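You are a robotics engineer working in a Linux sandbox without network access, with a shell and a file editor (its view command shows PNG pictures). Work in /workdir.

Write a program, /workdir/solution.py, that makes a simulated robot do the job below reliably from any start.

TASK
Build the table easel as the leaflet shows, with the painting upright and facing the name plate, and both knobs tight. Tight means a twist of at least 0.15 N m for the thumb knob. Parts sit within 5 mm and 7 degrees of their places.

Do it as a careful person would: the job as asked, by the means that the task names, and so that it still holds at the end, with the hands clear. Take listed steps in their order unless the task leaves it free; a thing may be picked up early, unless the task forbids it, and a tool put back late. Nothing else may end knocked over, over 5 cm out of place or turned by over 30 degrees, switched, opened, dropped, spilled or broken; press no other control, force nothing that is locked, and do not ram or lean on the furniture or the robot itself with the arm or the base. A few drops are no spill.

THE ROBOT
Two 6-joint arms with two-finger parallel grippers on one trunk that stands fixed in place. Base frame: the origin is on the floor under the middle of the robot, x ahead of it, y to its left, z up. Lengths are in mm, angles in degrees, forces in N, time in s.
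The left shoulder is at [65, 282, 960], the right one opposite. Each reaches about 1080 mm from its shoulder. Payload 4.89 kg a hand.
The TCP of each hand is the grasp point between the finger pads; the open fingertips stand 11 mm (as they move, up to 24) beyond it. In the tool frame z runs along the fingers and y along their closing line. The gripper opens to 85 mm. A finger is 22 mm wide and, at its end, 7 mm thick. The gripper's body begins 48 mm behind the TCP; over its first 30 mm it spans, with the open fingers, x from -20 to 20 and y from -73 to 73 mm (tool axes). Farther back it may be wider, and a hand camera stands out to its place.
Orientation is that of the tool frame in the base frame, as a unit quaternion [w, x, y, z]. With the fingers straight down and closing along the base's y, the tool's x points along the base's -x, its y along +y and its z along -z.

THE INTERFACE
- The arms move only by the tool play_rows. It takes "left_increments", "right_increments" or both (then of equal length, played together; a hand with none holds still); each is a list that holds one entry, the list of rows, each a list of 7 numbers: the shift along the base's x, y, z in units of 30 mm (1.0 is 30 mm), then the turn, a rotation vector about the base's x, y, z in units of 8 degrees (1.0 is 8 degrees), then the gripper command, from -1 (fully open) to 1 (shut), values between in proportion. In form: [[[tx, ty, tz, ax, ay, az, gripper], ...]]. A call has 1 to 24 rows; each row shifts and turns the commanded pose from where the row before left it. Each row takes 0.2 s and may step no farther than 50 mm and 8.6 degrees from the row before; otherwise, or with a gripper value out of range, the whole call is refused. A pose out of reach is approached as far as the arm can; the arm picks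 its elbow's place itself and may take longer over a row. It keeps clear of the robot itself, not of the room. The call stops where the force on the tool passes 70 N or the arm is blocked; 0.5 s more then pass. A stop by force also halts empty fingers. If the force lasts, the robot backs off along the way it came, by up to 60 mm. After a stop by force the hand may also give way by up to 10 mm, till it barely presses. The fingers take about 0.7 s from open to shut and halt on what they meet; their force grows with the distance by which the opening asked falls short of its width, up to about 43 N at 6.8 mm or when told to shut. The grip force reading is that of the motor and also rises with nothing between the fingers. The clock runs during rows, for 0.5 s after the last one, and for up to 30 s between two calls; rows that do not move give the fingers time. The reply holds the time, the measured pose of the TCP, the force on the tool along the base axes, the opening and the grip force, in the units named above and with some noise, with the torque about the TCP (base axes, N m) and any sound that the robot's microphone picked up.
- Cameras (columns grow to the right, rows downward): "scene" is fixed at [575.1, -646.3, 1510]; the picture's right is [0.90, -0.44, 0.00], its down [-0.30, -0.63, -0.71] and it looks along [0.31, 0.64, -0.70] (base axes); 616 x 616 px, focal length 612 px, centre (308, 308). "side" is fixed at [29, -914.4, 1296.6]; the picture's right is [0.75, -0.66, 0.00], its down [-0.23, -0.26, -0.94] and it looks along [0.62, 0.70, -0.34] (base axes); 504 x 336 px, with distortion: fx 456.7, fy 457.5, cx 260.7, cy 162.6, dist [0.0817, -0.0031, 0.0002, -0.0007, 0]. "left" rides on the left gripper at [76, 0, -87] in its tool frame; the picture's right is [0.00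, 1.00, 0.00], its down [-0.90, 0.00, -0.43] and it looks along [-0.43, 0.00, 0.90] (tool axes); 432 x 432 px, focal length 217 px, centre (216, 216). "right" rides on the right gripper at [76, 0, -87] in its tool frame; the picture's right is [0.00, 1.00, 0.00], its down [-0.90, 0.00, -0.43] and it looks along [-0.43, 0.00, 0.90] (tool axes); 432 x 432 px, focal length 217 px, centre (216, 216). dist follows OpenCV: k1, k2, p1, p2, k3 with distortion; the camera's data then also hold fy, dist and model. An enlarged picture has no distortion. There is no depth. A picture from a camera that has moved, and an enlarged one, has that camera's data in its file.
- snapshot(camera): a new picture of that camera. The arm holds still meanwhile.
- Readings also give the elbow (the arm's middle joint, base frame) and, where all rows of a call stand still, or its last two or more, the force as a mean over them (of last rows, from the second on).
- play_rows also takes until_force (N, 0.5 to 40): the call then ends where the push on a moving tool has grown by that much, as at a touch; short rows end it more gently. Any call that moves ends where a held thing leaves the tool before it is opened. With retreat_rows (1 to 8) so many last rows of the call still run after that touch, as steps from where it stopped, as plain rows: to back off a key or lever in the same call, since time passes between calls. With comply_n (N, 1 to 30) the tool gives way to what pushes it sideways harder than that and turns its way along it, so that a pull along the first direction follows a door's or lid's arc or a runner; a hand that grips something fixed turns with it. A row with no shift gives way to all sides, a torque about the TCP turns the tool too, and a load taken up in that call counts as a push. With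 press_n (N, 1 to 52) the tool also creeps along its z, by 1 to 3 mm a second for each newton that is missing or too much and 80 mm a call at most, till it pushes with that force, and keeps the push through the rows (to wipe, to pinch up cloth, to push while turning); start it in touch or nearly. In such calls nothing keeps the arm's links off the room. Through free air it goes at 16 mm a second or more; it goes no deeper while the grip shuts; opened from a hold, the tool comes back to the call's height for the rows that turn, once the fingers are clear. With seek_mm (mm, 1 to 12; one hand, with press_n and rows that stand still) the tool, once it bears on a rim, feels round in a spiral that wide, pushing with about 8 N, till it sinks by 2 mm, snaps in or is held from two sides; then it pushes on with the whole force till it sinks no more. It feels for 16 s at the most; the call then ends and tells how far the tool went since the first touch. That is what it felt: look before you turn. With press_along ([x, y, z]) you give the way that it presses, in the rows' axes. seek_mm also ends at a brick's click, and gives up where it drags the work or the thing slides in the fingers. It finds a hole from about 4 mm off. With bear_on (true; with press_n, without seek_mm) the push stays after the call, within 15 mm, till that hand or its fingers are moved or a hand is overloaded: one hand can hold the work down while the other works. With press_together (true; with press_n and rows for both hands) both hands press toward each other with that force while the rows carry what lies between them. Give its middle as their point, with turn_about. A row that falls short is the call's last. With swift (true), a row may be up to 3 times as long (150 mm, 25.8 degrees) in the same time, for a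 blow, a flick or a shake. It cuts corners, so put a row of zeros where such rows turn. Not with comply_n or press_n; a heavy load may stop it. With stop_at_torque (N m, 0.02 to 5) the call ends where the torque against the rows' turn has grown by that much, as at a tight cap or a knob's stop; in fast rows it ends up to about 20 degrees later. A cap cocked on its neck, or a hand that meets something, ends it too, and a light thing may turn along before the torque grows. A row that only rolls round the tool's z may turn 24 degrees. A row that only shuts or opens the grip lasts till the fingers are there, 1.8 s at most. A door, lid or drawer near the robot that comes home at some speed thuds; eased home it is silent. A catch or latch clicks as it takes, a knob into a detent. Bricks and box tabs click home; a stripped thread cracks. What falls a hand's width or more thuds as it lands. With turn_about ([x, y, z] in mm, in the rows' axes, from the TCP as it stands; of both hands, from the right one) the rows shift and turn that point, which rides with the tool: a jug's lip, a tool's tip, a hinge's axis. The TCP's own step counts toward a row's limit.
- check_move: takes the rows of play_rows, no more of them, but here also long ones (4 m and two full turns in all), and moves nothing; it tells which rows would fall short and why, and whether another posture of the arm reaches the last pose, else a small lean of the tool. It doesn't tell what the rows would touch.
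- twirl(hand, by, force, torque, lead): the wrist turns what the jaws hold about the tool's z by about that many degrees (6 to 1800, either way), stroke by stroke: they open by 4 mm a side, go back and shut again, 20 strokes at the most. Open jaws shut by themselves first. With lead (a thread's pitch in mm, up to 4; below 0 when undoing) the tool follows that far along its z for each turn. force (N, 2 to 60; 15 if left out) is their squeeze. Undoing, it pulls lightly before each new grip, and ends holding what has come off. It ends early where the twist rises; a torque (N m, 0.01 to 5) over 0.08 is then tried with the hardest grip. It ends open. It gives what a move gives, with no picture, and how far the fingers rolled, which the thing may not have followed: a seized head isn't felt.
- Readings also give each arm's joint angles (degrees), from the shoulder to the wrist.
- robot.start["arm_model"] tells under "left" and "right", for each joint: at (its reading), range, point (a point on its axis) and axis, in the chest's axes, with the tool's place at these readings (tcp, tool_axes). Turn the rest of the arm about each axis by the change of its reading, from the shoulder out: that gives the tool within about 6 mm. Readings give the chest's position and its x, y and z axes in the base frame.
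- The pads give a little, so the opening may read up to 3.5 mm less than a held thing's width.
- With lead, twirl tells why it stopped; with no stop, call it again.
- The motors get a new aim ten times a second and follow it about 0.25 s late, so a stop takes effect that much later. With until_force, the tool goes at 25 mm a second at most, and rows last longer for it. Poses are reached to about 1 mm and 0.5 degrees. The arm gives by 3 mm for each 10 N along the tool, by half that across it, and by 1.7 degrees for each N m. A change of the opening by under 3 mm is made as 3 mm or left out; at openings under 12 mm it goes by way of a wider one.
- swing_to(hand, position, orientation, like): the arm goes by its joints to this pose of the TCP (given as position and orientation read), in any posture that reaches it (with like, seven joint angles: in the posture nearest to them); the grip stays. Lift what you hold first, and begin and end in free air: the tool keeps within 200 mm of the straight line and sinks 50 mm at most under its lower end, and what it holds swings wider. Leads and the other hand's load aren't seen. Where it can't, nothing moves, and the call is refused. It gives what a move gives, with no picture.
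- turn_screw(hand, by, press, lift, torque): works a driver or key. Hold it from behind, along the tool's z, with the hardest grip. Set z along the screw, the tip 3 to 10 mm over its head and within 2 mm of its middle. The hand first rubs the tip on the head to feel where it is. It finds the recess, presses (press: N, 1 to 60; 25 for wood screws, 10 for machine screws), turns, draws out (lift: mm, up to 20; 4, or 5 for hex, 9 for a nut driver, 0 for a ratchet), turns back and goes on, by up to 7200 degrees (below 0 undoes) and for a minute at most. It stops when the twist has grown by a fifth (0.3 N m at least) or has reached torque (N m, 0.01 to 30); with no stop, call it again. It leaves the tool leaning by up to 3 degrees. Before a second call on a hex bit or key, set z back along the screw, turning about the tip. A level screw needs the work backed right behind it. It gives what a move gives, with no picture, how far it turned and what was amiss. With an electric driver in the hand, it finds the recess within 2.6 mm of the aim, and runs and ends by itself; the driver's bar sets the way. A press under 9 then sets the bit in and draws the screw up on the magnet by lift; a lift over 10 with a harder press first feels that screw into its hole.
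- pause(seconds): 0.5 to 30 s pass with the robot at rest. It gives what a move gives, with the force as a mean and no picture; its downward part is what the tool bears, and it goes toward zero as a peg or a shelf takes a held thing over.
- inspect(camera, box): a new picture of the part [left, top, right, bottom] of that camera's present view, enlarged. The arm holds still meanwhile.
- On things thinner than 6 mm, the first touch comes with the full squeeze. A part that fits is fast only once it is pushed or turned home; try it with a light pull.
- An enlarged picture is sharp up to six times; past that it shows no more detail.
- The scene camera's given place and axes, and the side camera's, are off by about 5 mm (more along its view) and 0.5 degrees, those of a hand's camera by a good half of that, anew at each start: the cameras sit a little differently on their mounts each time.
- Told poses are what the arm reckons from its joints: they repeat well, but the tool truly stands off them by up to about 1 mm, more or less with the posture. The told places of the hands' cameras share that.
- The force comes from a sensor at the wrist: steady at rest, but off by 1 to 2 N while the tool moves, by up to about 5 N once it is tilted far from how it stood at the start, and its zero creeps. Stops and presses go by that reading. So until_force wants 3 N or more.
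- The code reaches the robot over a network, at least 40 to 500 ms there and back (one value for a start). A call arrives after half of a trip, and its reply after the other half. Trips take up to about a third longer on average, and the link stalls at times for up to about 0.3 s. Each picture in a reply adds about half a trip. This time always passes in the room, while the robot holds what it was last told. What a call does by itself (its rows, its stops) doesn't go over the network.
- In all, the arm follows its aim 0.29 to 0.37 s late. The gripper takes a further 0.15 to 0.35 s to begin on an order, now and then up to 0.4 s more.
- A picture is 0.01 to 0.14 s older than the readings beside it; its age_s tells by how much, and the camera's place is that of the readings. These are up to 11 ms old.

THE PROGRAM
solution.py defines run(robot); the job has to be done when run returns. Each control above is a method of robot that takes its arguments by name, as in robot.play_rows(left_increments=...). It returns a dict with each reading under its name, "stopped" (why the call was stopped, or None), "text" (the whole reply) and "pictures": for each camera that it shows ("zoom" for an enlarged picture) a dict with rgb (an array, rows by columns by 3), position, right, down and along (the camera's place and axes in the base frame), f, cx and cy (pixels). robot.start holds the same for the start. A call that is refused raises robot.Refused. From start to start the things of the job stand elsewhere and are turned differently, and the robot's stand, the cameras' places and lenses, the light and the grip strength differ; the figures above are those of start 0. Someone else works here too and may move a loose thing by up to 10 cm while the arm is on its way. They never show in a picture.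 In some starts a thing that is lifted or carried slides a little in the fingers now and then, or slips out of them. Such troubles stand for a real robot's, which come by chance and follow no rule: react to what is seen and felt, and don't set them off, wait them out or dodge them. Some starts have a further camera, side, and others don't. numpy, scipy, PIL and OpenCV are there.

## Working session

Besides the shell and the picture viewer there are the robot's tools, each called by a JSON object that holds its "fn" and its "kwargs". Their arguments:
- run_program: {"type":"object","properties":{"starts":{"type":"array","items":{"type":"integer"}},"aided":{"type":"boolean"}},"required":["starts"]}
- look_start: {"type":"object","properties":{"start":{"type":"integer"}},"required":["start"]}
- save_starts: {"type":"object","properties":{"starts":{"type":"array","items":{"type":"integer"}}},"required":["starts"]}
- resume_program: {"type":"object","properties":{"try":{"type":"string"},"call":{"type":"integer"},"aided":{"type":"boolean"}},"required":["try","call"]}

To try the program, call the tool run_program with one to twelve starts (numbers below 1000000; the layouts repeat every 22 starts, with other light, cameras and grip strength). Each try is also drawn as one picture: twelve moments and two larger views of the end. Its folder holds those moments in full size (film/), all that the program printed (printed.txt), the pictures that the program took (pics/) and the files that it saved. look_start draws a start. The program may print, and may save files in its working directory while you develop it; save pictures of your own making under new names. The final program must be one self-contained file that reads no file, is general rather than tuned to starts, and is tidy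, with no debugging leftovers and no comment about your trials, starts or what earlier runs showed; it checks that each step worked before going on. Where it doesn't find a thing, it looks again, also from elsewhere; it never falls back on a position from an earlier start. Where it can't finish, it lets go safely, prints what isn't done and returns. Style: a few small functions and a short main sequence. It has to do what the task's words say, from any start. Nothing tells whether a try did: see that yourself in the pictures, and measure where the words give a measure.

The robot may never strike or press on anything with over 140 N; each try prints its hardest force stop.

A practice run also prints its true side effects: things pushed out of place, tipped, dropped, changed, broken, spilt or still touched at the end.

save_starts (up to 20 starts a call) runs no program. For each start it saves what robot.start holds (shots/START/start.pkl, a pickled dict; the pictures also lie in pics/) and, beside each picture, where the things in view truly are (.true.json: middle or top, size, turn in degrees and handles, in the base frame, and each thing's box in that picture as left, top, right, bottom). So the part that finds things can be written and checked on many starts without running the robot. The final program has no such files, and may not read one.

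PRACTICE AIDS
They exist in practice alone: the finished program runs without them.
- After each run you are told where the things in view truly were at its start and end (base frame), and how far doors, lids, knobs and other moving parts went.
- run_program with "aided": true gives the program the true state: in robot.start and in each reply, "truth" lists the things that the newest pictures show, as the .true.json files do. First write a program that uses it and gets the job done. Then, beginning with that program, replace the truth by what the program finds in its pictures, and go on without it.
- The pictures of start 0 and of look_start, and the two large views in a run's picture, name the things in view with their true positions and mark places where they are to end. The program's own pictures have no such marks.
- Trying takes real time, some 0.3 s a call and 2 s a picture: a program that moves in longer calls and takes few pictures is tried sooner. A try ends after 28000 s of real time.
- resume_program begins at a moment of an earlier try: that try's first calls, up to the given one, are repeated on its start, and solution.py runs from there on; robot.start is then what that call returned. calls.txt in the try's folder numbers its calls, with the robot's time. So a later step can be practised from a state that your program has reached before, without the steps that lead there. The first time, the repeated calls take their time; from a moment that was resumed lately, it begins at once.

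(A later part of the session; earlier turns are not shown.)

```bash
cd /workdir/dev; cat e_find.py e_lost.py
```

```text
# ---------------------------------------------------------------- finding the parts

PITCH = 2.5
GRID = np.stack(np.meshgrid(np.arange(530, 1180, PITCH), np.arange(-700, 700, PITCH), indexing='ij'), -1)
# Colours against the table's wood, as logarithms: red over green, blue over green, green.
COLOURS = {'base': (0.06, 0.12, -0.31), 'ledge': (-0.81, 0.34, 0.22), 'bar': (0.24, -0.14, 0.1),
           'rail': (0.02, 0.17, -0.19), 'collar': (-0.05, -0.39, 0.37), 'knob': (0.6, 0.17, -0.39),
           'post block': (0.04, -0.02, 0.25), 'panel block': (0.02, 0.0, 0.3)}
# Where parts stand in their blocks.
RACKS = {'post block': {'post 1': (55, 0, 6), 'post 2': (-55, 0, 6), 'crest': (0, 0, 17)},
         'panel block': {'painting': (0, 35, 6), 'plate': (0, -35, 8)}}


class Overhead:
    """The table as seen from straight above, put together from several views."""

    def __init__(self, views):
        self.views, self.weights, self.tints = views, [], []
        coarse = np.dstack([GRID[::4, ::4], np.full(GRID[::4, ::4].shape[:2], TABLE + 15)])
        for view in views:
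            shown = view.shows(coarse.reshape(-1, 3)).reshape(coarse.shape[:2]).astype(np.uint8)
            weight = cv2.erode(shown, None) * (400 / norm(coarse - view.eye[:3, 3], axis=2)) ** 4
            self.weights.append(cv2.resize(weight.astype(np.float32), GRID.shape[1::-1])[..., None])
            wood = (shown > 0) & (abs(coarse[..., :2] - (800, 0.7 * view.eye[1, 3])) < (160, 250)).all(2)
            self.tints.append(np.median(view.sample(view.project(coarse[wood])), axis=0))

    def photo(self, height):
        """The colours, in the terms of COLOURS, of what lies at this height."""
        points = np.dstack([GRID, np.full(GRID.shape[:2], TABLE + height)])
        logs = sum(2 * np.log(view.sample(view.project(points)) / tint) * weight
                   for view, weight, tint in zip(self.views, self.weights, self.tints)) / (sum(self.weights) + 1e-4)
        return logs @ np.float32([[1, 0, 0], [-1, -1, 1], [0, 1, 0]])


def mean_at(image, offsets):
    """For each cell of the grid, the image's mean at these offsets (mm) from it."""
    steps, (rows, columns) = np.rint(offsets[:, :2] / PITCH).astype(int) + 100, image.shape
    padded = np.pad(image, 100)
    return sum(padded[i:i + rows, j:j + columns] for i, j in steps) / len(steps)


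def peaks(score, yaws, count):
    """Poses on the table with the highest scores, well apart; score maps a turn to a grid of them."""
    scores = np.array([score(turn(yaw * Z)) for yaw in yaws])
    best = scores.max(0)
    for _ in range(count):
        i, j = np.unravel_index(best.argmax(), best.shape)
        yield best[i, j], shift(*GRID[i, j], TABLE) @ turn(yaws[scores[:, i, j].argmax()] * Z)
        best[norm(GRID - GRID[i, j], axis=2) < 15] = 0


def candidates(overhead, kind):
    """Poses at which a part's colour fills the outline of its top and ends there."""
    lx, ly, lz = SIZE[kind]
    photo, colour = overhead.photo(lz), np.float32(COLOURS[kind])
    spread = np.float32((0.08, 0.08, 0.25)) + 0.3 * abs(colour) * (1, 1, 0)
    likeness = cv2.GaussianBlur(np.exp(-0.5 * (((photo - colour) / spread) ** 2).sum(2)), None, 0.7)
    along = np.linspace(0.2, 0.8, 3)[:, None] if lx < 50 else np.linspace(0.06, 0.94, 12)[:, None]
    inner, outer = ([a + along * (b - a) for a, b in zip(ring, np.roll(ring, -1, 0))]
                    for ring in (oblong(lx + d, ly + d, 0) for d in (-10 if kind == 'knob' else -7, 7)))

    def score(R):
        steps = [mean_at(likeness, carry(R, a)) - mean_at(likeness, carry(R, b)) for a, b in zip(inner, outer)]
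        return np.prod(np.maximum(steps, 0.03), axis=0) ** 0.25

    return peaks(score, {'knob': (0,), 'collar': range(0, 90, 10)}.get(kind, range(0, 180, 3)), 18 if kind in RACKS else 4)


def find_leaflet(overhead):
    """The standing leaflet, known by the white of its foot."""
    photo = overhead.photo(0)
    white = ((photo[..., 1] > 0.15) & (photo[..., 2] > 0.15)).astype(np.float32)
    foot = np.array([(-90, y, 0) for y in np.linspace(-200, 200, 21)])
    before = np.r_[foot - 16 * X, [(-85, y, 0) for y in (-240, -225, 225, 240)]]
    score, T = next(peaks(lambda R: mean_at(white, carry(R, foot + 96 * X)) - mean_at(white, carry(R, before + 96 * X)),
                          range(-30, 31, 3), 1))
    return Part('leaflet', T @ shift(x=96)) if score > 0.4 else None


def table_extent(overhead, parts):
    """The table's two corners (x, y): from the parts outward, as far as wood is seen."""
    bare = (overhead.photo(0)[..., 1] > 0.1) | (sum(overhead.weights)[..., 0] < 1e-3)
    points = np.vstack([part.points() for part in parts if part.kind != 'leaflet'])
    xs, ys, low, high = GRID[:, 0, 0], GRID[0, :, 1], points.min(0), points.max(0)
    rows, columns = xs[bare[:, abs(ys) < 400].mean(1) > 0.7], ys[bare[abs(xs - 800) < 150].mean(0) > 0.7]
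    return np.array([(rows[rows < low[0]].max(initial=xs[0]), columns[columns < low[1]].max(initial=ys[0])),
                     (max(high[0], 1000), columns[columns > high[1]].min(initial=ys[-1]))])


def kind_of(name):
    return name.rstrip(' 12')


def best_group(overhead, name, riders, others, last):
    """The likeliest part of this name with the riders that stand on it, or nothing."""
    kind, views, taken, best = kind_of(name), overhead.views, Solids(others), (0, {})
    guesses = list(candidates(overhead, kind)) + ([(0.3, last.T)] if last and name not in SEATS else [])
    for (score, T), yaw in product(guesses, (0, 180) if name not in SEATS else (0,)):
        part = Part(kind, T @ turn(yaw * Z))
        if score < 0.12 or taken.distance(part.points()).min() < -5 or taken.distance(part.middle()[None])[0] < 3:
            continue
        group = {n: Part(kind_of(n), part.T @ shift(*at)) for n, at in riders.items()}
        quality = fit(part, views, others + list(group.values()), lying(part, 5, 4 if SIZE[kind][0] > 50 else 15, 1, 1), 1)
        group = {name: part} | {n: Part(kind_of(n), part.T @ shift(*at)) for n, at in riders.items()}
        borne = [match(group[n], views, others + [p for p in group.values() if p is not group[n]]) for n in riders]
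        merit = (quality + np.mean(borne or quality)) / 2
        if merit > 0.6:
            unmoved = last is not None and norm(part.at() - last.at()) < 12
            best = max(best, (merit + score / 2 + 0.3 * unmoved, group), key=lambda option: option[0])
    return best[1]


def identify(cell, overhead, strays=()):
    """Finds all parts anew, the strays last, and gives the names of the others that it misses."""
    leaflet, missing = find_leaflet(overhead), []
    found = {'leaflet': leaflet} if leaflet else {}
    names = ('base', 'ledge', 'bar', 'rail', *RACKS, 'collar 1', 'collar 2', 'knob 1', 'knob 2')
    for name in sorted(names, key=strays.__contains__):
        if name not in cell.seated:
            riders = {n: at for n, at in RACKS.get(name, SEATS if name == 'base' else {}).items()
                      if (n in cell.seated) == (name == 'base')}
            group = best_group(overhead, name, riders, list(found.values()), cell.parts.get(name))
            missing += [] if group or name in strays else [name]
            found.update(group)
    cell.parts.update(found)
    return missing


# ---------------------------------------------------------------- finding a part that has fallen

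VOXEL, FIELD, LEVELS, WAYS = 3, 252, 36, 8   # the searched space: mm a cell, mm to either side, heights, edge directions


def ground_edges(view, ground, others):
    """How clear an edge of each direction is in the view, laid onto the table's plane; known edges left out."""
    pixels, known = view.project(ground), np.zeros(view.rgb.shape[:2], np.uint8)
    for part in others:
        known[tuple(np.rint(view.project(visible_edges(part, view, others)[0])).astype(int).T[::-1])] = 1
    known = cv2.remap(cv2.dilate(known, None, iterations=2), pixels.astype(np.float32), None, cv2.INTER_NEAREST)
    dx, dy = np.gradient(cv2.GaussianBlur(view.sample(pixels), None, 0.8), axis=(0, 1))
    xx, xy, yy = (cv2.GaussianBlur((a * b).sum(2), None, 1.0) for a, b in ((dx, dx), (dx, dy), (dy, dy)))
    angles = np.arange(WAYS) * 2 * np.pi / WAYS
    across = np.maximum([(yy - xx) * np.cos(a) - 2 * xy * np.sin(a) - 0.6 * (xx + yy) for a in angles], 0)
    return (255 * across / (across + 8 * np.median(xx + yy) + 4) * (1 - known)).astype(np.uint8)


def strange_edges(views, centre, others):
    """Edges round a point that stand off the table and belong to no known part: [direction, height, x, y]."""
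    steps, volume = np.arange(-FIELD, FIELD) + 0.5, []
    ground = centre + np.dstack([*np.meshgrid(steps, steps, indexing='ij'), np.zeros((2 * FIELD, 2 * FIELD))])
    maps = np.array([ground_edges(view, ground, others) for view in views])
    maps -= maps.min(0)
    for z in np.arange(LEVELS) * VOXEL:
        planes = []
        for view, edges in zip(views, maps):
            x, y, height = view.eye[:3, 3] - centre
            warp = np.c_[(1 - z / height) * np.eye(2), z / height * (np.array([y, x]) + FIELD)]
            planes.append([cv2.dilate(cv2.warpAffine(e, warp, e.shape), None)[1::VOXEL, 1::VOXEL] for e in edges])
        volume.append(np.sort(planes, axis=0)[(len(views) - 1) // 2])
    return maximum_filter(np.stack(volume, 1), (1, 3, 3, 3))


def attitude_steps(kind):
    """A turn that lays the part's length along x, and fine enough steps of roll, pitch and yaw (degrees)."""
    length = SIZE[kind].max()
    steps = (30, 10, 3) if length > 150 else (22.5, 15, 6) if length > 100 else (22.5, 22.5, 15)
    return turn((90 if kind == 'post' else 0) * Y), steps


def rough_poses(kind, volume, centre):
    """Poses that lay a part's upper edges on the strange edges: the best level ones, and distinct leaning ones."""
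    level, (roll, pitch, yaw) = attitude_steps(kind)
    samples, found = EDGES[kind][::max(4, len(EDGES[kind]) // 220)], []
    windows = sliding_window_view(np.pad(volume, ((0, 0), (0, 44), (0, 0), (0, 0))), (11, 86, 86), (1, 2, 3))
    steepest = 40 if yaw < 5 else 90
    for r, p in product(np.arange(0, 360, roll), np.arange(-steepest, steepest + 1, pitch)):
        T = turn(p * Y) @ turn(r * X) @ level @ shift(z=-SIZE[kind][2] / 2)
        T = shift(z=-carry(T, samples[:, :3])[:, 2].min()) @ T
        points, ways = carry(T, samples[:, :3]), samples[:, 3:6] @ T[:3, :3].T
        low, high = np.sort([samples[:, k:k + 3] @ T[2, :3] for k in (6, 9)], axis=0)
        upper = (high > 0.2) & ((low < 0.1) | (samples[:, 12] == 0)) & (abs(ways[:, 2]) < 0.8 * norm(ways, axis=1))
        upper &= ~Solids([Part(kind, T)]).hide(2000 * Z, points)
        for angle in np.arange(0, 360, yaw):
            R = turn(angle * Z)
            x, y, z = np.rint(carry(R, points[upper]) / VOXEL).astype(int).T
            way = np.rint((np.arctan2(ways[upper, 1], ways[upper, 0]) + np.radians(angle)) * WAYS / np.pi).astype(int) % WAYS
            score = windows[way, z, x + 41, y + 41, ::2].sum(0, dtype=np.uint16)
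            k, i, j = np.unravel_index(score.argmax(), score.shape)
            place = centre + VOXEL * np.array([i - 42.5, j - 42.5, 2 * k])
            found.append((int(score[k, i, j]) - 70 * len(x), shift(*place) @ R @ T))
    found.sort(key=lambda option: -option[0])
    level, leaning = {}, []
    for _, T in found:
        if abs(T[2, :3]).max() > 0.9999:
            level.setdefault(tuple(np.rint(T[2, :3])), T)
        elif len(leaning) < 10:
            box = carry(T, OUTLINE[kind][::5])
            leaning += [T] * all(Solids([Part(kind, old)]).distance(box).max() > 5 for old in leaning)
    return [*level.values(), *leaning]


def settle(part, views, others, scale):
    """Fits a part in all six freedoms, and gives the number of its visible edge points and their match."""
    level, steps = attitude_steps(part.kind)
    along = (part.T @ inv(level))[:3, 0]
    side = np.cross(Z + 0.01 * X, along) / norm(np.cross(Z + 0.01 * X, along))
    turns = [twist(axis=0.7 * scale * step * axis, about=part.middle())
             for step, axis in zip(steps, (along, side, np.cross(along, side)))]
    fit(part, views, others, [twist(5 * scale * e) for e in (X, Y, Z)] + turns, 2)
    core = part.middle() + np.outer((-0.3, 0, 0.3), SIZE[part.kind].max() * along)
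    solids = Solids(other for other in others if other.kind != 'post' or part.kind == 'post')
    if solids.distance(core).min() < -1 or part.points()[:, 2].min() < TABLE - 3.5:
        return 0, 0.0
    return sum(len(visible_edges(part, view, others)[0]) for view in views), match(part, views, others)


def blank_out(volume, centre, points):
    """Clears the strange edges round these points, at all heights."""
    for i, j in np.rint((points - centre)[:, :2] / VOXEL + FIELD / VOXEL).astype(int).clip(3):
        volume[:, :, i - 3:i + 4, j - 3:j + 4] = 0


def best_flip(part, views, others, expected):
    """Of the half turns of a part the one that the views bear out; in doubt the nearest to what is expected."""
    options = []
    for axis in (0 * X, 180 * X, 180 * Y, 180 * Z):
        flip = Part(part.kind, part.T @ turn(axis, Z * SIZE[part.kind][2] / 2))
        count, quality = settle(flip, views, others, 0.5)
        options.append((count * (quality - 0.28 + 0.012 * (flip.T * expected)[:3, :3].sum()), quality, flip))
    return max(options, key=lambda option: option[0])[1:]


def find_fallen(last, guesses, views, centre, others):
    """A part as it lies near a point, in whatever pose; None if the views do not show it."""
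    volume = strange_edges(views, centre, others)
    for _ in range(3):
        parts = [Part(last.kind, T) for T in guesses + rough_poses(last.kind, volume, centre)]
        merits = [count * (quality - 0.55) if count > 100 else -1e9
                  for count, quality in (settle(part, views, others, 1.0) for part in parts)]
        quality, part = best_flip(parts[np.argmax(merits)], views, others, last.T)
        if quality > 0.6:
            return bedded(part, others)
        blank_out(volume, centre, np.vstack([part.points() for part in parts]))
    return None


def bedded(part, others):
    """The part laid level and onto what bears it, as far as that lies within the doubt of a fit."""
    kind, middle = part.kind, Z * SIZE[part.kind][2] / 2
    if kind in ('collar', 'rail') and part.T[2, 2] < 0:
        part.T = part.T @ turn(180 * X, middle)
    if kind == 'knob' and abs(part.T[2, 2]) < 0.99:
        part.T = part.T @ turn(-np.degrees(np.arctan2(*part.T[2, :2])) * Z)
    axis = abs(part.T[2, :3]).argmax()
    level = Part(kind, turn(np.degrees(np.cross(part.T[:3, axis], Z)) / part.T[2, axis], part.middle()) @ part.T)
    if norm(level.points() - part.points(), axis=1).max() < 2.2:
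        part = level
    tops = [other.points()[:, 2].max() for other in others if Solids([other]).distance(part.points()).min() < 4]
    drop = min(part.points()[:, 2].min() - np.array([TABLE, *tops]), key=abs)
    return Part(kind, shift(z=-drop * (abs(drop) < 2.5)) @ part.T)
```

```bash
cd /workdir/dev; cat f_job.py g_main.py
```

```text
# ---------------------------------------------------------------- looking

def calibrate(hand):
    """Finds how the hand's camera truly sits; tries other backgrounds if the fingers don't stand out."""
    lens = true_lens(hand.picture, hand.mount)
    for x, y in ((730, 280), (730, 500), (600, 400)):
        if lens is None:
            hand.travel(tool((x, hand.side * y, 1080)), rest=2)
            lens = true_lens(hand.cell.robot.snapshot(camera=hand.name)['pictures'][hand.name], hand.mount)
    if lens is None:
        raise Trouble(f'the {hand.name} camera does not show its fingers clearly')
    hand.lens = lens


def take_stock(cell, strays=()):
    """Looks over the whole table, and once more from other places if a part is missing."""
    views = []
    for x, places in ((730, (500, 280, 60)), (790, (400, 170, -30))):
        for hand, y in product(cell.hands, places):
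            hand.travel(tool((x, hand.side * y, 1080), 0, 5), rest=2)
            views.append(hand.look())
        overhead = Overhead(views)
        if not identify(cell, overhead, strays):
            break
    missing = [name for name in ('base', *SEATS) if name not in cell.parts]
    if missing:
        raise Trouble(f'not found: {", ".join(missing)}')
    cell.table = table_extent(overhead, cell.others())


def look_round(cell, part, marks, margin):
    """Pictures of some points near a part, from the free poses, well apart, that show them best."""
    solids, hidden, options, views = cell.solids(), cell.solids(but=[part]).hide, [], []
    centre, heights = marks.mean(0), {275, min(275, 70 + norm(np.ptp(marks, axis=0)))}
    places = product((-270, -180, -90, 0, 90), range(-210, 211, 70), heights)
    for hand, place, yaw, lean in product(cell.hands, places, (0, 70, -70), (0, 25)):
        T = tool(centre + place, yaw, lean)
        if hand.room(T, solids, 85) > 25:
            view = View(hand.picture, T @ hand.lens, hand.occluders(T))
            eye = view.eye[:3, 3]
            seen = view.shows(marks, 30) & ~hidden(eye, marks)
            options.append([1.5 * seen.mean() - norm(eye - centre) / 400 - abs(yaw) / 1000, eye, hand, T])
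    for _ in range(4 if options else 0):
        _, eye, hand, T = max(options, key=lambda option: option[0])
        for option in options:
            option[0] -= max(0, 1 - norm(option[1] - eye) / 200)
        hand.travel(T, rest=2)
        views.append(hand.look(marks, margin))
    return views


def examine(cell, name, marks, margin, guesses):
    """Looks round some points for a part that may lie in any pose, and tells whether it is found."""
    last, centre = cell.parts[name], np.r_[marks.mean(0)[:2], TABLE]
    views = look_round(cell, last, marks, margin)
    part = views and find_fallen(last, guesses, views, centre, cell.others(last))
    cell.parts[name] = part or last
    return bool(part)


def confirm(cell, name):
    """Examines a part closely where it is thought to lie."""
    return examine(cell, name, cell.parts[name].points(), 30, [cell.parts[name].T])


def search(cell, name, last):
    """Looks for a stray part where it was last, where the survey has it, and then all round."""
    guess, done = cell.parts[name], []
    guesses = [guess.T, cell.parts['base'].T @ shift(*SEATS[name])]
    field = np.array(list(product((-90, -30, 30, 90), (-90, -30, 30, 90), [TABLE + 8])))
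    around = sorted(product((0, -200, 200, -400, 400), repeat=2), key=norm)[:21]
    for centre in [last.middle()[:2], guess.middle()[:2], *(last.middle()[:2] + around)]:
        centre = np.clip(centre, cell.table[0] + 70, cell.table[1] - 30)
        if all(norm(centre - old) > 80 for old in done):
            done.append(centre)
            cell.parts[name] = last
            if examine(cell, name, field + (*centre, 0), 90, guesses) and confirm(cell, name):
                return
    raise Trouble(f'the {name} is lost')


def standoffs(hand, T):
    """Free poses a little short of T, from which the camera sees what lies there."""
    solids = hand.cell.solids()
    poses = [shift(z=up) @ T @ shift(z=-back) for back, up in ((55, 30), (30, 50), (75, 15), (0, 75), (25, 30))]
    return [pose for pose in poses if hand.room(pose, solids, hand.asked) > 6] + [shift(z=LIFT) @ T]


def refit(cell, part, guess, views, freedoms, least=0.48):
    """Fits a guess at a part to the views, and adopts it if they show it."""
    found = fit(guess, views, cell.others(part), freedoms) > least
    if found:
        part.T = guess.T
    return found


def locate(hand, part, T, mm=7.0, degrees=5.0):
    """Refits a part from a little short of the tool pose T, and tells whether it is there."""
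    poses, freedoms = standoffs(hand, T), lying(part, mm, 15 if part.kind in ('collar', 'knob') else degrees)
    for pose in poses[:1] + poses[-2:-1]:
        hand.travel(pose, rest=2)
        if refit(hand.cell, part, Part(part.kind, part.T), [hand.look(part.points(), mm + 8)], freedoms):
            return True
    return False


def check_hold(hand):
    """Refits the held part, which may have slid or swung between the pads."""
    part, view = hand.held, hand.look(hand.held.points(), 12)
    y, pads = view.tool[:3, 1], carry(view.tool, (0, 0, 12))
    x, swing = np.cross(y, Z), 3 if part.kind in ('collar', 'crest') else 8
    part.T = view.tool @ hand.hold
    guess = Part(part.kind, part.T)
    fit(guess, [view], hand.cell.others(part), [twist(2 * x), twist(12 * Z), twist(axis=swing * y, about=pads)], 8)
    turns = 0.4 * x, 1.5 * y, (3 if part.kind == 'knob' else 0.4) * Z
    refit(hand.cell, part, guess, [view], [twist(1.5 * e) for e in (x, y, Z)] + [twist(axis=a, about=pads) for a in turns])
    hand.hold = inv(view.tool) @ part.T


# ---------------------------------------------------------------- handling

def take(hand, part, grip):
    """Shuts the fingers on a part after a close look at it."""
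    hand.asked = hand.opening = grip.open
    if not locate(hand, part, part.T @ grip.T):
        raise Trouble(f'the {part.kind} is not where it was', part)
    hand.move(over(part.T @ grip.T, 24), rest=2)
    pads = carry(part.T @ grip.T, [(0, 0, 15)])
    if not refit(hand.cell, part, Part(part.kind, part.T), [hand.look(pads, 75)], lying(part, 3, 0.5), 0.6):
        grip.cost += 2
        raise Trouble(f'the {part.kind} is not where it was', part)
    goal = part.T @ grip.T
    hand.move(over(goal, 20), rest=1)
    hand.follow(line(hand.aim, goal, 5), rest=1, until_force=8)
    short = hand.pose()[2, 3] - goal[2, 3]
    if short < 2.5:
        hand.open(0)
    if short >= 2.5 or abs(hand.opening - grip.width + 1) > 3.5:
        grip.cost += 2
        let_go(hand, grip.open)
        raise Trouble(f'the fingers missed the {part.kind}', part)


def let_go(hand, opening, rise=LIFT):
    hand.held = None
    hand.open(opening)
    hand.move(over(hand.aim, rise), 20)


def pick(hand, part, grip):
    take(hand, part, grip)
    hand.held, hand.hold, hand.source = part, inv(grip.T), part.T
    hand.move(shift(z=LIFT) @ hand.aim, 10)


def put_down(hand, spot):
    """Sets the held part down on the table, or back in its block."""
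    part = hand.held
    hand.travel(shift(z=LIFT) @ spot @ inv(hand.hold), rest=1)
    check_hold(hand)
    hand.move(shift(z=22) @ spot @ inv(hand.hold), rest=1)
    hand.follow(line(hand.aim, shift(z=-27) @ hand.aim, 4), until_force=5)
    part.T = spot
    let_go(hand, hand.opening + 12)


def drag(cell, part, goal):
    """Slides a part that is too wide or too far to lift; it is held by one of its holes."""
    for _ in range(4):
        _, hand, grip = plan_drag(cell, part, goal)
        if hand is None:
            raise Trouble(f'the {part.kind} cannot be drawn nearer')
        take(hand, part, grip)
        hold = inv(part.T) @ hand.aim
        hand.glide([T @ hold for T in line(part.T, goal, 12, 3)], rest=1)
        part.T = goal
        let_go(hand, grip.open, 15)
        if not locate(hand, part, goal @ grip.T, 20, 12):
            raise Trouble(f'the {part.kind} did not follow the hand', part)
        d, r = gap(part.T, goal)
        if norm(d) < 12 and norm(r) < 6:
            return


def relocate(cell, name, site):
    """Moves a part to a free place from which it can be seated; a fallen one is turned up step by step."""
    for _ in range(4):
        part = cell.parts[name]
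        spot, hand, grip = plan_relocation(cell, name, site)
        turned = not (upright(part.T) and upright(spot))
        if hand is None:
            drag(cell, part, spot)
        else:
            pick(hand, part, grip)
            put_down(hand, spot)
        if turned:
            hand.open(85)
            if not confirm(cell, name):
                raise Trouble(f'the {name} did not stay where it was put', part)
        if plan_seating(cell, name, site)[1]:
            return
    raise Trouble(f'the {name} cannot be made ready')


def place_base(cell):
    """Draws the base to where both arms reach it; parts in the way are set aside."""
    site, away = choose_site(cell)
    for name in SEATS:
        if cell.parts[name] in away or not upright(cell.parts[name].T):
            relocate(cell, name, site)
    if site is not cell.parts['base'].T:
        drag(cell, cell.parts['base'], site)


# ---------------------------------------------------------------- seating

def bearers(name):
    """The parts that lead this one to its seat, with points that mark where it enters them."""
    kind, _, number = name.partition(' ')
    if kind in ('post', 'plate'):
        return {'base': oblong(*SIZE[kind][:2], 30, *SEATS[name][:2])}
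    if kind in ('painting', 'crest'):
        return {'ledge': oblong(133, 10, 18)} if kind == 'painting' else {'rail': MORTISE + 12 * Z}
    top = np.r_[oblong(10, 10, SHOULDER), [186.5 * Z]]
    return {f'post {n}': top for n in number or '12'}


def vantage(hand, near, marks, tried):
    """The free pose, close to this one and not yet tried, from which the camera best sees these points."""
    cell, part = hand.cell, hand.held
    solids, load = cell.solids(but=[part]), carry(hand.hold, OUTLINE[part.kind])
    aside = near[:3, 1]
    ahead = np.cross(aside, Z)
    best = (-1e9, near)
    for x, y, z, lean in product((0, 40, 80, 120), (25, -25, 45, -45, 70, -70), (0, 40, 90), (0, 20)):
        T = shift(*x * ahead + y * aside + z * Z) @ near @ turn(-lean * Y)
        cost = (norm((T - near)[:3, 3]) + 3 * lean + norm((T - hand.aim)[:3, 3]) / 10) / 400
        cost += any(norm((T - old)[:3, 3]) < 35 for old in tried)
        if 1 - cost > best[0] and hand.room(T, solids, load=load) > 8:
            view = View(hand.picture, T @ hand.lens, hand.occluders(T))
            hidden = Solids([*cell.others(part), Part(part.kind, T @ hand.hold)]).hide
            seen = [view.shows(marks + d, 25) & ~hidden(view.eye[:3, 3], marks + d) for d in (3 * aside, -3 * aside)]
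            best = max(best, (np.mean(seen) - cost, T), key=lambda option: option[0])
    tried.append(best[1])
    return best[1]


def sight_bearer(hand, name, marks):
    """Refits a part of the easel that the next one goes onto, and tells whether it is there."""
    cell, part = hand.cell, hand.cell.parts[name]
    anchor = part.at(z=SHOULDER if part.kind == 'post' else 0)
    if part.kind == 'post' and 'rail' in cell.seated:
        if not sight_bearer(hand, 'rail', marks):
            return False
        anchor = min((cell.parts['rail'].at(x) for x in (SPAN, -SPAN)), key=lambda hole: norm(hole - anchor))
    height = TABLE + SEATS.get(name, (0, 0, 0))[2]
    guess = Part(part.kind, shift(*anchor[:2], height) @ turn(heading(part.T) * Z))
    if part.kind != 'post':
        views = [hand.look(part.points(), 8), hand.look(marks, 25)]
        return refit(cell, part, guess, views, lying(guess, 6, 3, 0.3, 1.0))
    freedoms = [twist(1.2 * X), twist(1.2 * Y), twist(0.3 * Z)]
    if 'rail' not in cell.seated:
        freedoms = [twist(5 * X), twist(5 * Y), twist(0.7 * Z)]
        freedoms += [twist(axis=a, about=guess.at(z=175)) for a in (1.5 * X, 1.5 * Y, 3 * Z)]
    return refit(cell, part, guess, [hand.look(marks, 18)], freedoms)


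def seat_and_mouth(cell, name):
    """Poses of a part in its seat and where it begins to enter."""
    base, leads = cell.parts['base'].T, [cell.parts[n] for n in bearers(name)]
    seat, lead = base @ shift(*SEATS[name]), leads[0]
    entry = TABLE + ENTRY[kind_of(name)]
    if lead.kind == 'base':
        return seat, shift(z=entry - TABLE - SEATS[name][2]) @ seat
    poses = []
    for height in (TABLE + SEATS[name][2], entry):
        points = np.array([part.at(z=height - part.T[2, 3]) for part in leads])
        along = points[0] - points[1] if len(leads) == 2 else lead.T[:3, 0]
        off = (np.degrees(np.arctan2(along[1], along[0])) - heading(base) + 45) % 90 - 45
        poses.append(shift(*points.mean(0)[:2], height) @ turn((heading(base) + off) * Z))
    return poses


def hover(hand, name, yaw, tried):
    """Brings the held part beside its place, so that the camera sees both, and refits them."""
    cell = hand.cell
    near = shift(z=22) @ seat_and_mouth(cell, name)[1] @ turn(yaw * Z) @ inv(hand.hold)
    for bearer, marks in bearers(name).items():
        marks = carry(cell.parts[bearer].T, marks)
        hand.travel(vantage(hand, near, marks, tried), rest=2)
        if not sight_bearer(hand, bearer, marks):
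            return False
    check_hold(hand)
    return True


PECKS = np.array([(0, 0), (0, 1), (0, -1), (1, 0), (-1, 0), (1, 1), (-1, -1), (1, -1), (-1, 1), (0, 2), (0, -2)])


def rise_to(hand, height):
    """Lifts the held part straight up till its lowest point is at this height."""
    hand.move(shift(z=max(0, height - hand.held.points()[:, 2].min())) @ hand.aim, 10)


def peck(hand, above, seat):
    """Lowers the held part from the one pose toward the other till it bears, and gives its height."""
    rise_to(hand, above[2, 3])
    hand.move(above @ inv(hand.hold), rest=2)
    hand.follow(line(hand.aim, shift(z=-5) @ seat @ inv(hand.hold), 4), until_force=8)
    return hand.held.T[2, 3]


def shortfall(hand, seat):
    """How far the highest corner of the held part's underside is seen to be over its seat."""
    check_hold(hand)
    return carry(hand.held.T, oblong(*SIZE[hand.held.kind][:2], 0))[:, 2].max() - seat[2, 3]


def lower(hand, seat, mouth, pecks):
    """Lowers the held part into its seat; tries round about while it stands on a rim."""
    depth = mouth[2, 3] - seat[2, 3]
    for x, y in pecks * (0.9 if depth < 11 else 1.5):
        nudge = shift(*mouth[:3, :3] @ (x, y, 0))
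        peck(hand, nudge @ shift(z=4) @ mouth, nudge @ seat)
        if (short := shortfall(hand, seat)) < depth - min(26 if depth > 30 else 7, depth / 2):
            break
    else:
        return False
    for _ in range(3):
        if short > 3:
            level = shift(*hand.held.T[:2, 3], hand.held.T[2, 3] + 1) @ turn(heading(hand.held.T) * Z)
            hand.move(level @ inv(hand.hold), rest=1)
            hand.follow(line(hand.aim, shift(z=-5) @ nudge @ seat @ inv(hand.hold), 4), until_force=10)
            short = shortfall(hand, seat)
    return True


def catch_thread(hand, seat, mouth, pecks):
    """Sets the held knob on its stud. It has caught if it sinks 2 mm below the tip, which is 8 over the rail."""
    inward = hand.cell.parts['rail'].at() - seat[:3, 3]
    beside = shift(*35 * inward[:2] / norm(inward[:2]))
    rail = peck(hand, beside @ shift(z=6) @ mouth, beside @ seat)
    for x, y in pecks * 1.3:
        nudge = shift(*mouth[:3, :3] @ (x, y, 0))
        if 4 < peck(hand, nudge @ shift(z=rail - seat[2, 3] + 3) @ mouth, nudge @ seat) - rail < 7:
            return True
    hand.move(turn(45 * Z, hand.held.at()) @ hand.aim)
    return False


def insert(hand, name, yaw):
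    """Brings the held part into its seat; looks again from elsewhere if it does not go in."""
    tried, way = [], catch_thread if hand.held.kind == 'knob' else lower
    for count in (5, 11, 11):
        if hover(hand, name, yaw, tried):
            seat, mouth = (T @ turn(yaw * Z) for T in seat_and_mouth(hand.cell, name))
            hand.travel(shift(z=16) @ mouth @ inv(hand.hold))
            if way(hand, seat, mouth, PECKS[:count]):
                return
            rise_to(hand, mouth[2, 3] + 16)
    raise Trouble(f'the {name} does not go in')


def tighten(hand):
    """Screws the held knob down till the twist is well over what counts as tight."""
    knob, hand.held = hand.held, None
    for _ in range(6):
        stopped = hand.note(hand.cell.robot.twirl(hand=hand.name, by=1800, force=20, torque=0.22, lead=1.0))
        hand.aim = hand.pose()
        if stopped:
            break
    if 'torque asked' not in (stopped or ''):
        raise Trouble('the knob did not screw on', knob)


def install(cell, name):
    """One step of the leaflet: fetches a part, seats it, and looks whether it stays there."""
    site = cell.parts['base'].T
    if plan_seating(cell, name, site)[1] is None:
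        relocate(cell, name, site)
    _, hand, grip, goal = plan_seating(cell, name, site)
    part, yaw = cell.parts[name], heading(inv(site) @ goal)
    pick(hand, part, grip)
    insert(hand, name, yaw)
    rise = ENTRY[part.kind] + TABLE - part.T[2, 3] + 22
    if part.kind == 'knob':
        tighten(hand)
    let_go(hand, grip.width + 8, rise)
    part.T = seat_and_mouth(cell, name)[0] @ turn(yaw * Z)
    if not locate(hand, part, part.T @ grip.T, 6, 3):
        raise Trouble(f'the {name} is not in its seat', part)
    cell.seated.append(name)


def in_seat(cell, name):
    d, r = gap(cell.parts['base'].T @ shift(*SEATS[name]), cell.parts[name].T)
    return norm(d) < 3.5 and any(norm(gap(turn(yaw * Z), turn(r))[1]) < 5 for yaw in ALIKE.get(kind_of(name), [0]))


# ---------------------------------------------------------------- the whole job

def clear_hands(cell):
    """Puts back whatever is held, and takes both hands away from the table."""
    for hand in cell.hands:
        if hand.held:
            put_down(hand, hand.source)
    for hand in sorted(cell.hands, key=lambda hand: -norm((hand.aim - hand.home)[:3, 3])):
        hand.travel(hand.home)
        hand.open(85)


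def see_through(cell, step, *names):
    """Does a step; after a mishap it looks over the table anew, finds what has strayed and tries again."""
    for _ in range(6):
        try:
            return step(cell, *names)
        except Trouble as trouble:
            print(f'Trying again: {trouble}.')
            strays = {name: cell.parts[name] for name in SEATS if name in names or cell.parts[name] is trouble.lost}
            clear_hands(cell)
            take_stock(cell, strays)
            for name, last in strays.items():
                search(cell, name, last)
            if names and in_seat(cell, *names):
                return cell.seated.extend(names)
    raise Trouble('the same step went wrong six times')


def run(robot):
    cell = Cell(robot)
    try:
        for hand in cell.hands:
            calibrate(hand)
        take_stock(cell)
        see_through(cell, place_base)
        for name in SEATS:
            see_through(cell, install, name)
        clear_hands(cell)
        print('The easel is built.')
    except (Trouble, robot.Refused) as trouble:
        print(f'Not done: {", ".join(name for name in SEATS if name not in cell.seated)} ({trouble}).')
        with suppress(Trouble, robot.Refused):
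            clear_hands(cell)
```

```bash
cd /workdir/dev; cat t_truth.py t_log.py t_job.py t_force.py t_x.py t_resume.py lib.py ed.py
```

```text
NAMES = {'easel base': 'base', 'easel post': 'post', 'collar': 'collar', 'easel ledge': 'ledge', 'panel painting': 'painting',
         'clamp bar': 'bar', 'top rail': 'rail', 'sun crest': 'crest', 'stamped name plate': 'plate', 'thumb knob': 'knob',
         'post block': 'post block', 'panel block': 'panel block'}


def true_parts(things):
    parts = {}
    for t in things:
        kind = NAMES.get(t['name'])
        if kind:
            name = kind
            if kind in ('post', 'collar', 'knob'):
                name = kind + (' 2' if kind + ' 1' in parts else ' 1')
            parts[name] = Part(kind, shift(*t['centre'][:2], t['foot_top_z'][0]) @ turn((t['yaw'] + 15 * (kind == 'knob')) * Z))
    if 'panel block' not in parts and 'plate' in parts and 'painting' in parts:
        parts['panel block'] = Part('panel block', shift(*(parts['plate'].at() + parts['painting'].at())[:2] / 2, 740) @ turn(heading(parts['plate'].T) * Z))
    if 'post block' not in parts and 'crest' in parts:
        parts['post block'] = Part('post block', shift(*parts['crest'].at()[:2], 740) @ turn(heading(parts['crest'].T) * Z))
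    return parts


def dump(view):
    return dict(rgb=view.rgb, eye=view.eye, balls=view.balls, f=view.f, cx=view.centre[0] + .5, cy=view.centre[1] + .5, tool=getattr(view, 'tool', None))


def undump(d):
    v = View(d, d['eye'], d['balls']); v.tool = d['tool']
    return v


def overlay(view, parts, others=(), scale=1, color=(0, 255, 0)):
    im = cv2.resize(view.rgb, None, fx=scale, fy=scale, interpolation=cv2.INTER_CUBIC)
    for p in parts:
        pts, _ = visible_edges(p, view, [o for o in others if o is not p])
        for u, v in (view.project(pts) + .5) * scale - .5:
            cv2.circle(im, (int(round(u * 16)), int(round(v * 16))), 12, color, -1, cv2.LINE_AA, 4)
    return im


def restore(cell, st):
    cell.parts = {n: Part(k, T) for n, (k, T) in st['parts'].items()}
    cell.table, cell.seated = st['table'], list(st['seated'])
    for h, d in zip(cell.hands, st['hands']):
        for k, v in d.items():
            setattr(h, k, v)


import pickle, time as _time
np.set_printoptions(precision=2, suppress=True, linewidth=170)
_print, _log = print, []


def print(*a):
    text = ' '.join(map(str, a))
    if not _log:
        _log.append(open('log.txt', 'w'))
    _log[0].write(text + '\n'); _log[0].flush()
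    if text.startswith(('Trying', 'Not done', 'The easel')):
        _print(text[:200])


DEV = dict(truth={}, n=0, cell=None, depth=0, fits=[], calls=0)


def _true_of(part):
    best = None
    for t in DEV['truth'].values():
        if NAMES.get(t['name']) == part.kind:
            d = norm(np.array(t['centre']) - part.middle())
            if best is None or d < best[0]:
                best = (d, t)


class Spy:
    def __init__(self, robot):
        self._r, self.start, self.Refused = robot, robot.start, robot.Refused
        self._note(robot.start)

    def _note(self, reply):
        if reply.get('truth'):
            DEV['truth'] = dict(enumerate(reply['truth']))

    def __getattr__(self, name):
        def call(**kw):
            reply = getattr(self._r, name)(**kw)
            DEV['calls'] += 1
            self._note(reply)
            if reply.get('stopped'):
                h = 'left' if 'left_increments' in kw or kw.get('hand') == 'left' else 'right'
                print('      [%d] stop:' % DEV['calls'], reply['stopped'][:70], 'F', reply.get(h + '_force'), 'M', reply.get(h + '_moment'), 'op', reply.get(h + '_opening'))
            if name == 'twirl':
                print('   twirl', reply['fingers rolled'], reply['strokes'], reply['stopped'], reply['time_s'], reply[kw['hand'] + '_position'])
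            if 'sound' in reply.get('text', '').lower() or 'thud' in reply.get('text', ''):
                print('      [%d] heard:' % DEV['calls'], [l for l in reply['text'].splitlines() if 'sound' in l.lower() or 'thud' in l])
            return reply
        return call


_fit = fit


def fit(part, views, others, freedoms, *a, **kw):
    before = part.T
    q = _fit(part, views, others, freedoms, *a, **kw)
    import sys
    caller = sys._getframe(1).f_code.co_name
    if caller == '<genexpr>': caller = sys._getframe(2).f_code.co_name
    if caller == 'refit':
        caller = sys._getframe(2).f_code.co_name
        d, r = gap(before, part.T)
        t = _true_of(part)
        err = (part.middle() - t['centre']) if t else None
        DEV['n'] += 1
        print('    fit#%d [%d] t=%.0f %s %s q=%.2f moved' % (DEV['n'], DEV['calls'], DEV['cell'].readings.get('time_s', 0), caller, part.kind, q), d, r, 'err', err, t and 'yaw %.1f/%s z%s' % (heading(part.T), t['yaw'], t['foot_top_z']))
        im = overlay(views[0], [part], others, 2 if views[0].rgb.shape[0] < 500 else 1)
        cv2.imwrite('f%03d_%s.jpg' % (DEV['n'], part.kind.replace(' ', '')), im[:, :, ::-1])
        DEV['fits'].append(dict(n=DEV['n'], caller=caller, kind=part.kind, before=before, after=part.T, q=q, views=[dump(v) for v in views],
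                                others=[(o.kind, o.T) for o in others], freedoms=np.array(freedoms), truth=t))
    return q


def save_state(cell, tag):
    state = dict(parts={n: (p.kind, p.T) for n, p in cell.parts.items()}, table=cell.table, seated=list(cell.seated), calls=DEV['calls'], start={k: v for k, v in cell.robot.start.items()},
                 hands=[dict(aim=h.aim, lens=h.lens, mount=h.mount, opening=h.opening, asked=h.asked, picture={k: v for k, v in h.picture.items()}) for h in cell.hands])
    pickle.dump(state, open('state_%s.pkl' % tag.replace(' ', ''), 'wb'))
    print('== state', tag, 'call', DEV['calls'], 't', cell.readings.get('time_s'))


_follow = Hand.follow


def _logged_follow(self, poses, rest=0, **options):
    r = _follow(self, poses, rest, **options)
    d, w = gap(self.aim, self.pose())
    if (norm(d) > 1.2 or norm(w) > 0.4) and (rest or options) or norm(d) > 6:
        print('      [%d] off aim' % DEV['calls'], d, w, 'rest', rest, options, 'F', self.reading('force'))
    return r


Hand.follow = _logged_follow


_peck, _install, _take_stock, _pick, _drag, _see, _choose = peck, install, take_stock, pick, drag, see_through, choose_site


def peck(hand, above, seat):
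    h = _peck(hand, above, seat)
    print('   peck above seat %.1f' % (h - seat[2, 3]))
    return h


_shortfall = shortfall


def shortfall(hand, seat):
    h = _shortfall(hand, seat)
    print('   shortfall %.1f' % h)
    return h


def pick(hand, part, grip):
    print('  pick', part.kind, hand.name, 'lean', 180 - _tilt(part.T @ grip.T), 'w', round(grip.width), 'cost %.1f' % grip.cost, 'at', part.at(), round(heading(part.T)))
    return _pick(hand, part, grip)


def drag(cell, part, goal):
    print('  drag', part.kind, part.at(), round(heading(part.T)), '->', goal[:2, 3], round(heading(goal)))
    return _drag(cell, part, goal)


def take_stock(cell, strays=()):
    DEV['n'] += 1
    if cell.parts:
        cv2.imwrite('f%03d_lost.jpg' % DEV['n'], cell.look().rgb[:, :, ::-1])
        for t in DEV['truth'].values():
            if t['name'] in NAMES and (t.get('tilt') or 0) > 3:
                print('   TILTED', t)
        save_state(cell, 'lost%d' % DEV['n'])
    try:
        _take_stock(cell, strays)
    finally:
        errs = [(round(norm(p.middle() - _true_of(p)['centre']), 1), n) for n, p in cell.parts.items() if _true_of(p)]
        print('  stock', sorted(errs)[::-1][:4], len(cell.parts), 'table', None if cell.table is None else cell.table.ravel())


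def see_through(cell, step, *names):
    _see(cell, step, *names)
    save_state(cell, names[0] if names else 'site')


_find_fallen, _plan_relocation, _put_down = find_fallen, plan_relocation, put_down
DEV['finds'] = []


def _tilt(T):
    return round(float(np.degrees(np.arccos(np.clip(T[2, 2], -1, 1)))))


def find_fallen(last, guesses, views, centre, others):
    t0 = _time.process_time()
    part = _find_fallen(last, guesses, views, centre, others)
    ts = [t for t in DEV['truth'].values() if NAMES.get(t['name']) == last.kind and all(norm(o.middle() - t['centre']) > 8 for o in others if o.kind == last.kind)]
    t = ts[0] if ts else None
    DEV['n'] += 1
    print('  find#%d [%d] %s at' % (DEV['n'], DEV['calls'], last.kind), centre[:2].round(), '->', part and 'tilt %d q %.2f err %s' % (_tilt(part.T), match(part, views, others), t and (part.middle() - t['centre']).round(1)),
          'true', t and (t['centre'], t.get('tilt'), t['foot_top_z'][0]), 'cpu %.0f' % (_time.process_time() - t0))
    cv2.imwrite('f%03d_find.jpg' % DEV['n'], np.hstack([overlay(v, [part] if part else [], others) for v in views])[:, :, ::-1])
    DEV['finds'].append(dict(n=DEV['n'], kind=last.kind, last=last.T, guesses=guesses, views=[dump(v) for v in views], centre=centre, others=[(o.kind, o.T) for o in others], t=t, found=part and part.T))
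    pickle.dump(DEV['finds'], open('finds.pkl', 'wb'))
    return part


def plan_relocation(cell, name, site):
    t0 = _time.process_time()
    save_state(cell, 'reloc%d' % DEV['n'])
    spot, hand, grip = _plan_relocation(cell, name, site)
    print('  relocate', name, 'tilt', _tilt(cell.parts[name].T), '->', _tilt(spot), spot[:3, 3].round(), 'cpu %.0f' % (_time.process_time() - t0))
    return spot, hand, grip


_run, _Cell = run, Cell


class Cell(_Cell):
    def __init__(self, robot):
        super().__init__(robot)
        DEV['cell'] = self


def run(robot):
    try:
        _run(Spy(robot))
    except BaseException:
        import traceback
        print(traceback.format_exc())
        raise
    finally:
        pickle.dump(DEV['fits'], open('fits.pkl', 'wb'))

_insert = insert
DEV['dropped'] = set()


def insert(hand, name, yaw):
    cell = hand.cell
    rng = DEV.setdefault('rng', np.random.default_rng(int(abs(cell.robot.start['left_position'][0] * 10 + cell.robot.start['right_position'][1] * 1000))))
    if name not in DEV['dropped'] and rng.random() < CHANCE.get(kind_of(name), 0):
        DEV['dropped'].add(name)
        near = shift(z=22) @ seat_and_mouth(cell, name)[1] @ turn(yaw * Z) @ inv(hand.hold)
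        route = hand.route(near)
        k = int(rng.integers(3, max(4, min(12, len(route) - 2))))
        path = ([hand.aim] + route)[:k + 4]
        k = max(1, len(path) - 4)
        rows = [[*(d / 30).tolist(), *(r / 8).tolist(), 1 if i < k else 1 - min(85, hand.opening + 8) / 42.5] for i, (d, r) in enumerate(map(gap, path, path[1:]))]
        hand.note(cell.robot.play_rows(**{f'{hand.name}_increments': [rows]}))
        hand.aim = hand.pose()
        part, hand.held = hand.held, None
        hand.open(85)
        print('FORCED DROP', name, 'row', k, 'of', len(route), part.middle())
        raise Trouble(f'forced drop of {name}', part)
    DEV['dropped'].add(name)
    return _insert(hand, name, yaw)


_see2 = see_through


def see_through(cell, step, *names):
    _see2(cell, step, *names)
    if names and names[0] == LAST:
        raise Trouble('harness ends here')

CHANCE = {'post': 1.0, 'collar': 1.0}
LAST = 'collar 1'


def run(robot):
    st = pickle.load(open('/workdir/runs/' + RESUME, 'rb'))
    robot = Spy(robot)
    DEV['calls'] = st['calls']
    robot.start = st.get('start') or pickle.load(open('/workdir/shots/0/start.pkl', 'rb'))
    cell = DEV['cell'] = Cell(robot)
    restore(cell, st)
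    cell.readings.update(robot.pause(seconds=0.5))
    try:
        job(cell)
    except Trouble as e:
        print('TROUBLE', e)
    finally:
        pickle.dump(DEV['fits'], open('fits.pkl', 'wb'))
import glob, os
_d=os.path.dirname(os.path.abspath(__file__))
for _f in sorted(glob.glob(_d+'/[a-h]_*.py'))+[_d+'/t_truth.py']:
    exec(compile(open(_f).read(),_f,'exec'))
import pickle, time
from PIL import Image
np.set_printoptions(precision=2,suppress=True,linewidth=160)
def sheet(ims,cols,f='/tmp/m.png'):
    h=max(i.shape[0] for i in ims); w=max(i.shape[1] for i in ims)
    M=np.zeros((-(-len(ims)//cols)*h,cols*w,3),'u1')
    for k,i in enumerate(ims): M[k//cols*h:k//cols*h+i.shape[0],k%cols*w:k%cols*w+i.shape[1]]=i
    Image.fromarray(M).save(f)
class _R: pass
def load_state(f):
    st=pickle.load(open(f,'rb')); r=_R(); r.start=pickle.load(open(_d+'/../shots/0/start.pkl','rb'))
    cell=Cell(r); restore(cell,st); return cell
def sub(f, old, new, n=1):
    s=open(f).read()
    assert s.count(old)>=1, (f, old)
    open(f,'w').write(s.replace(old,new) if n==0 else s.replace(old,new,n))
def between(f, a, b, new):
    s=open(f).read(); i=s.index(a); j=s.index(b,i) if b else len(s)
    open(f,'w').write(s[:i]+new+s[j:])
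```

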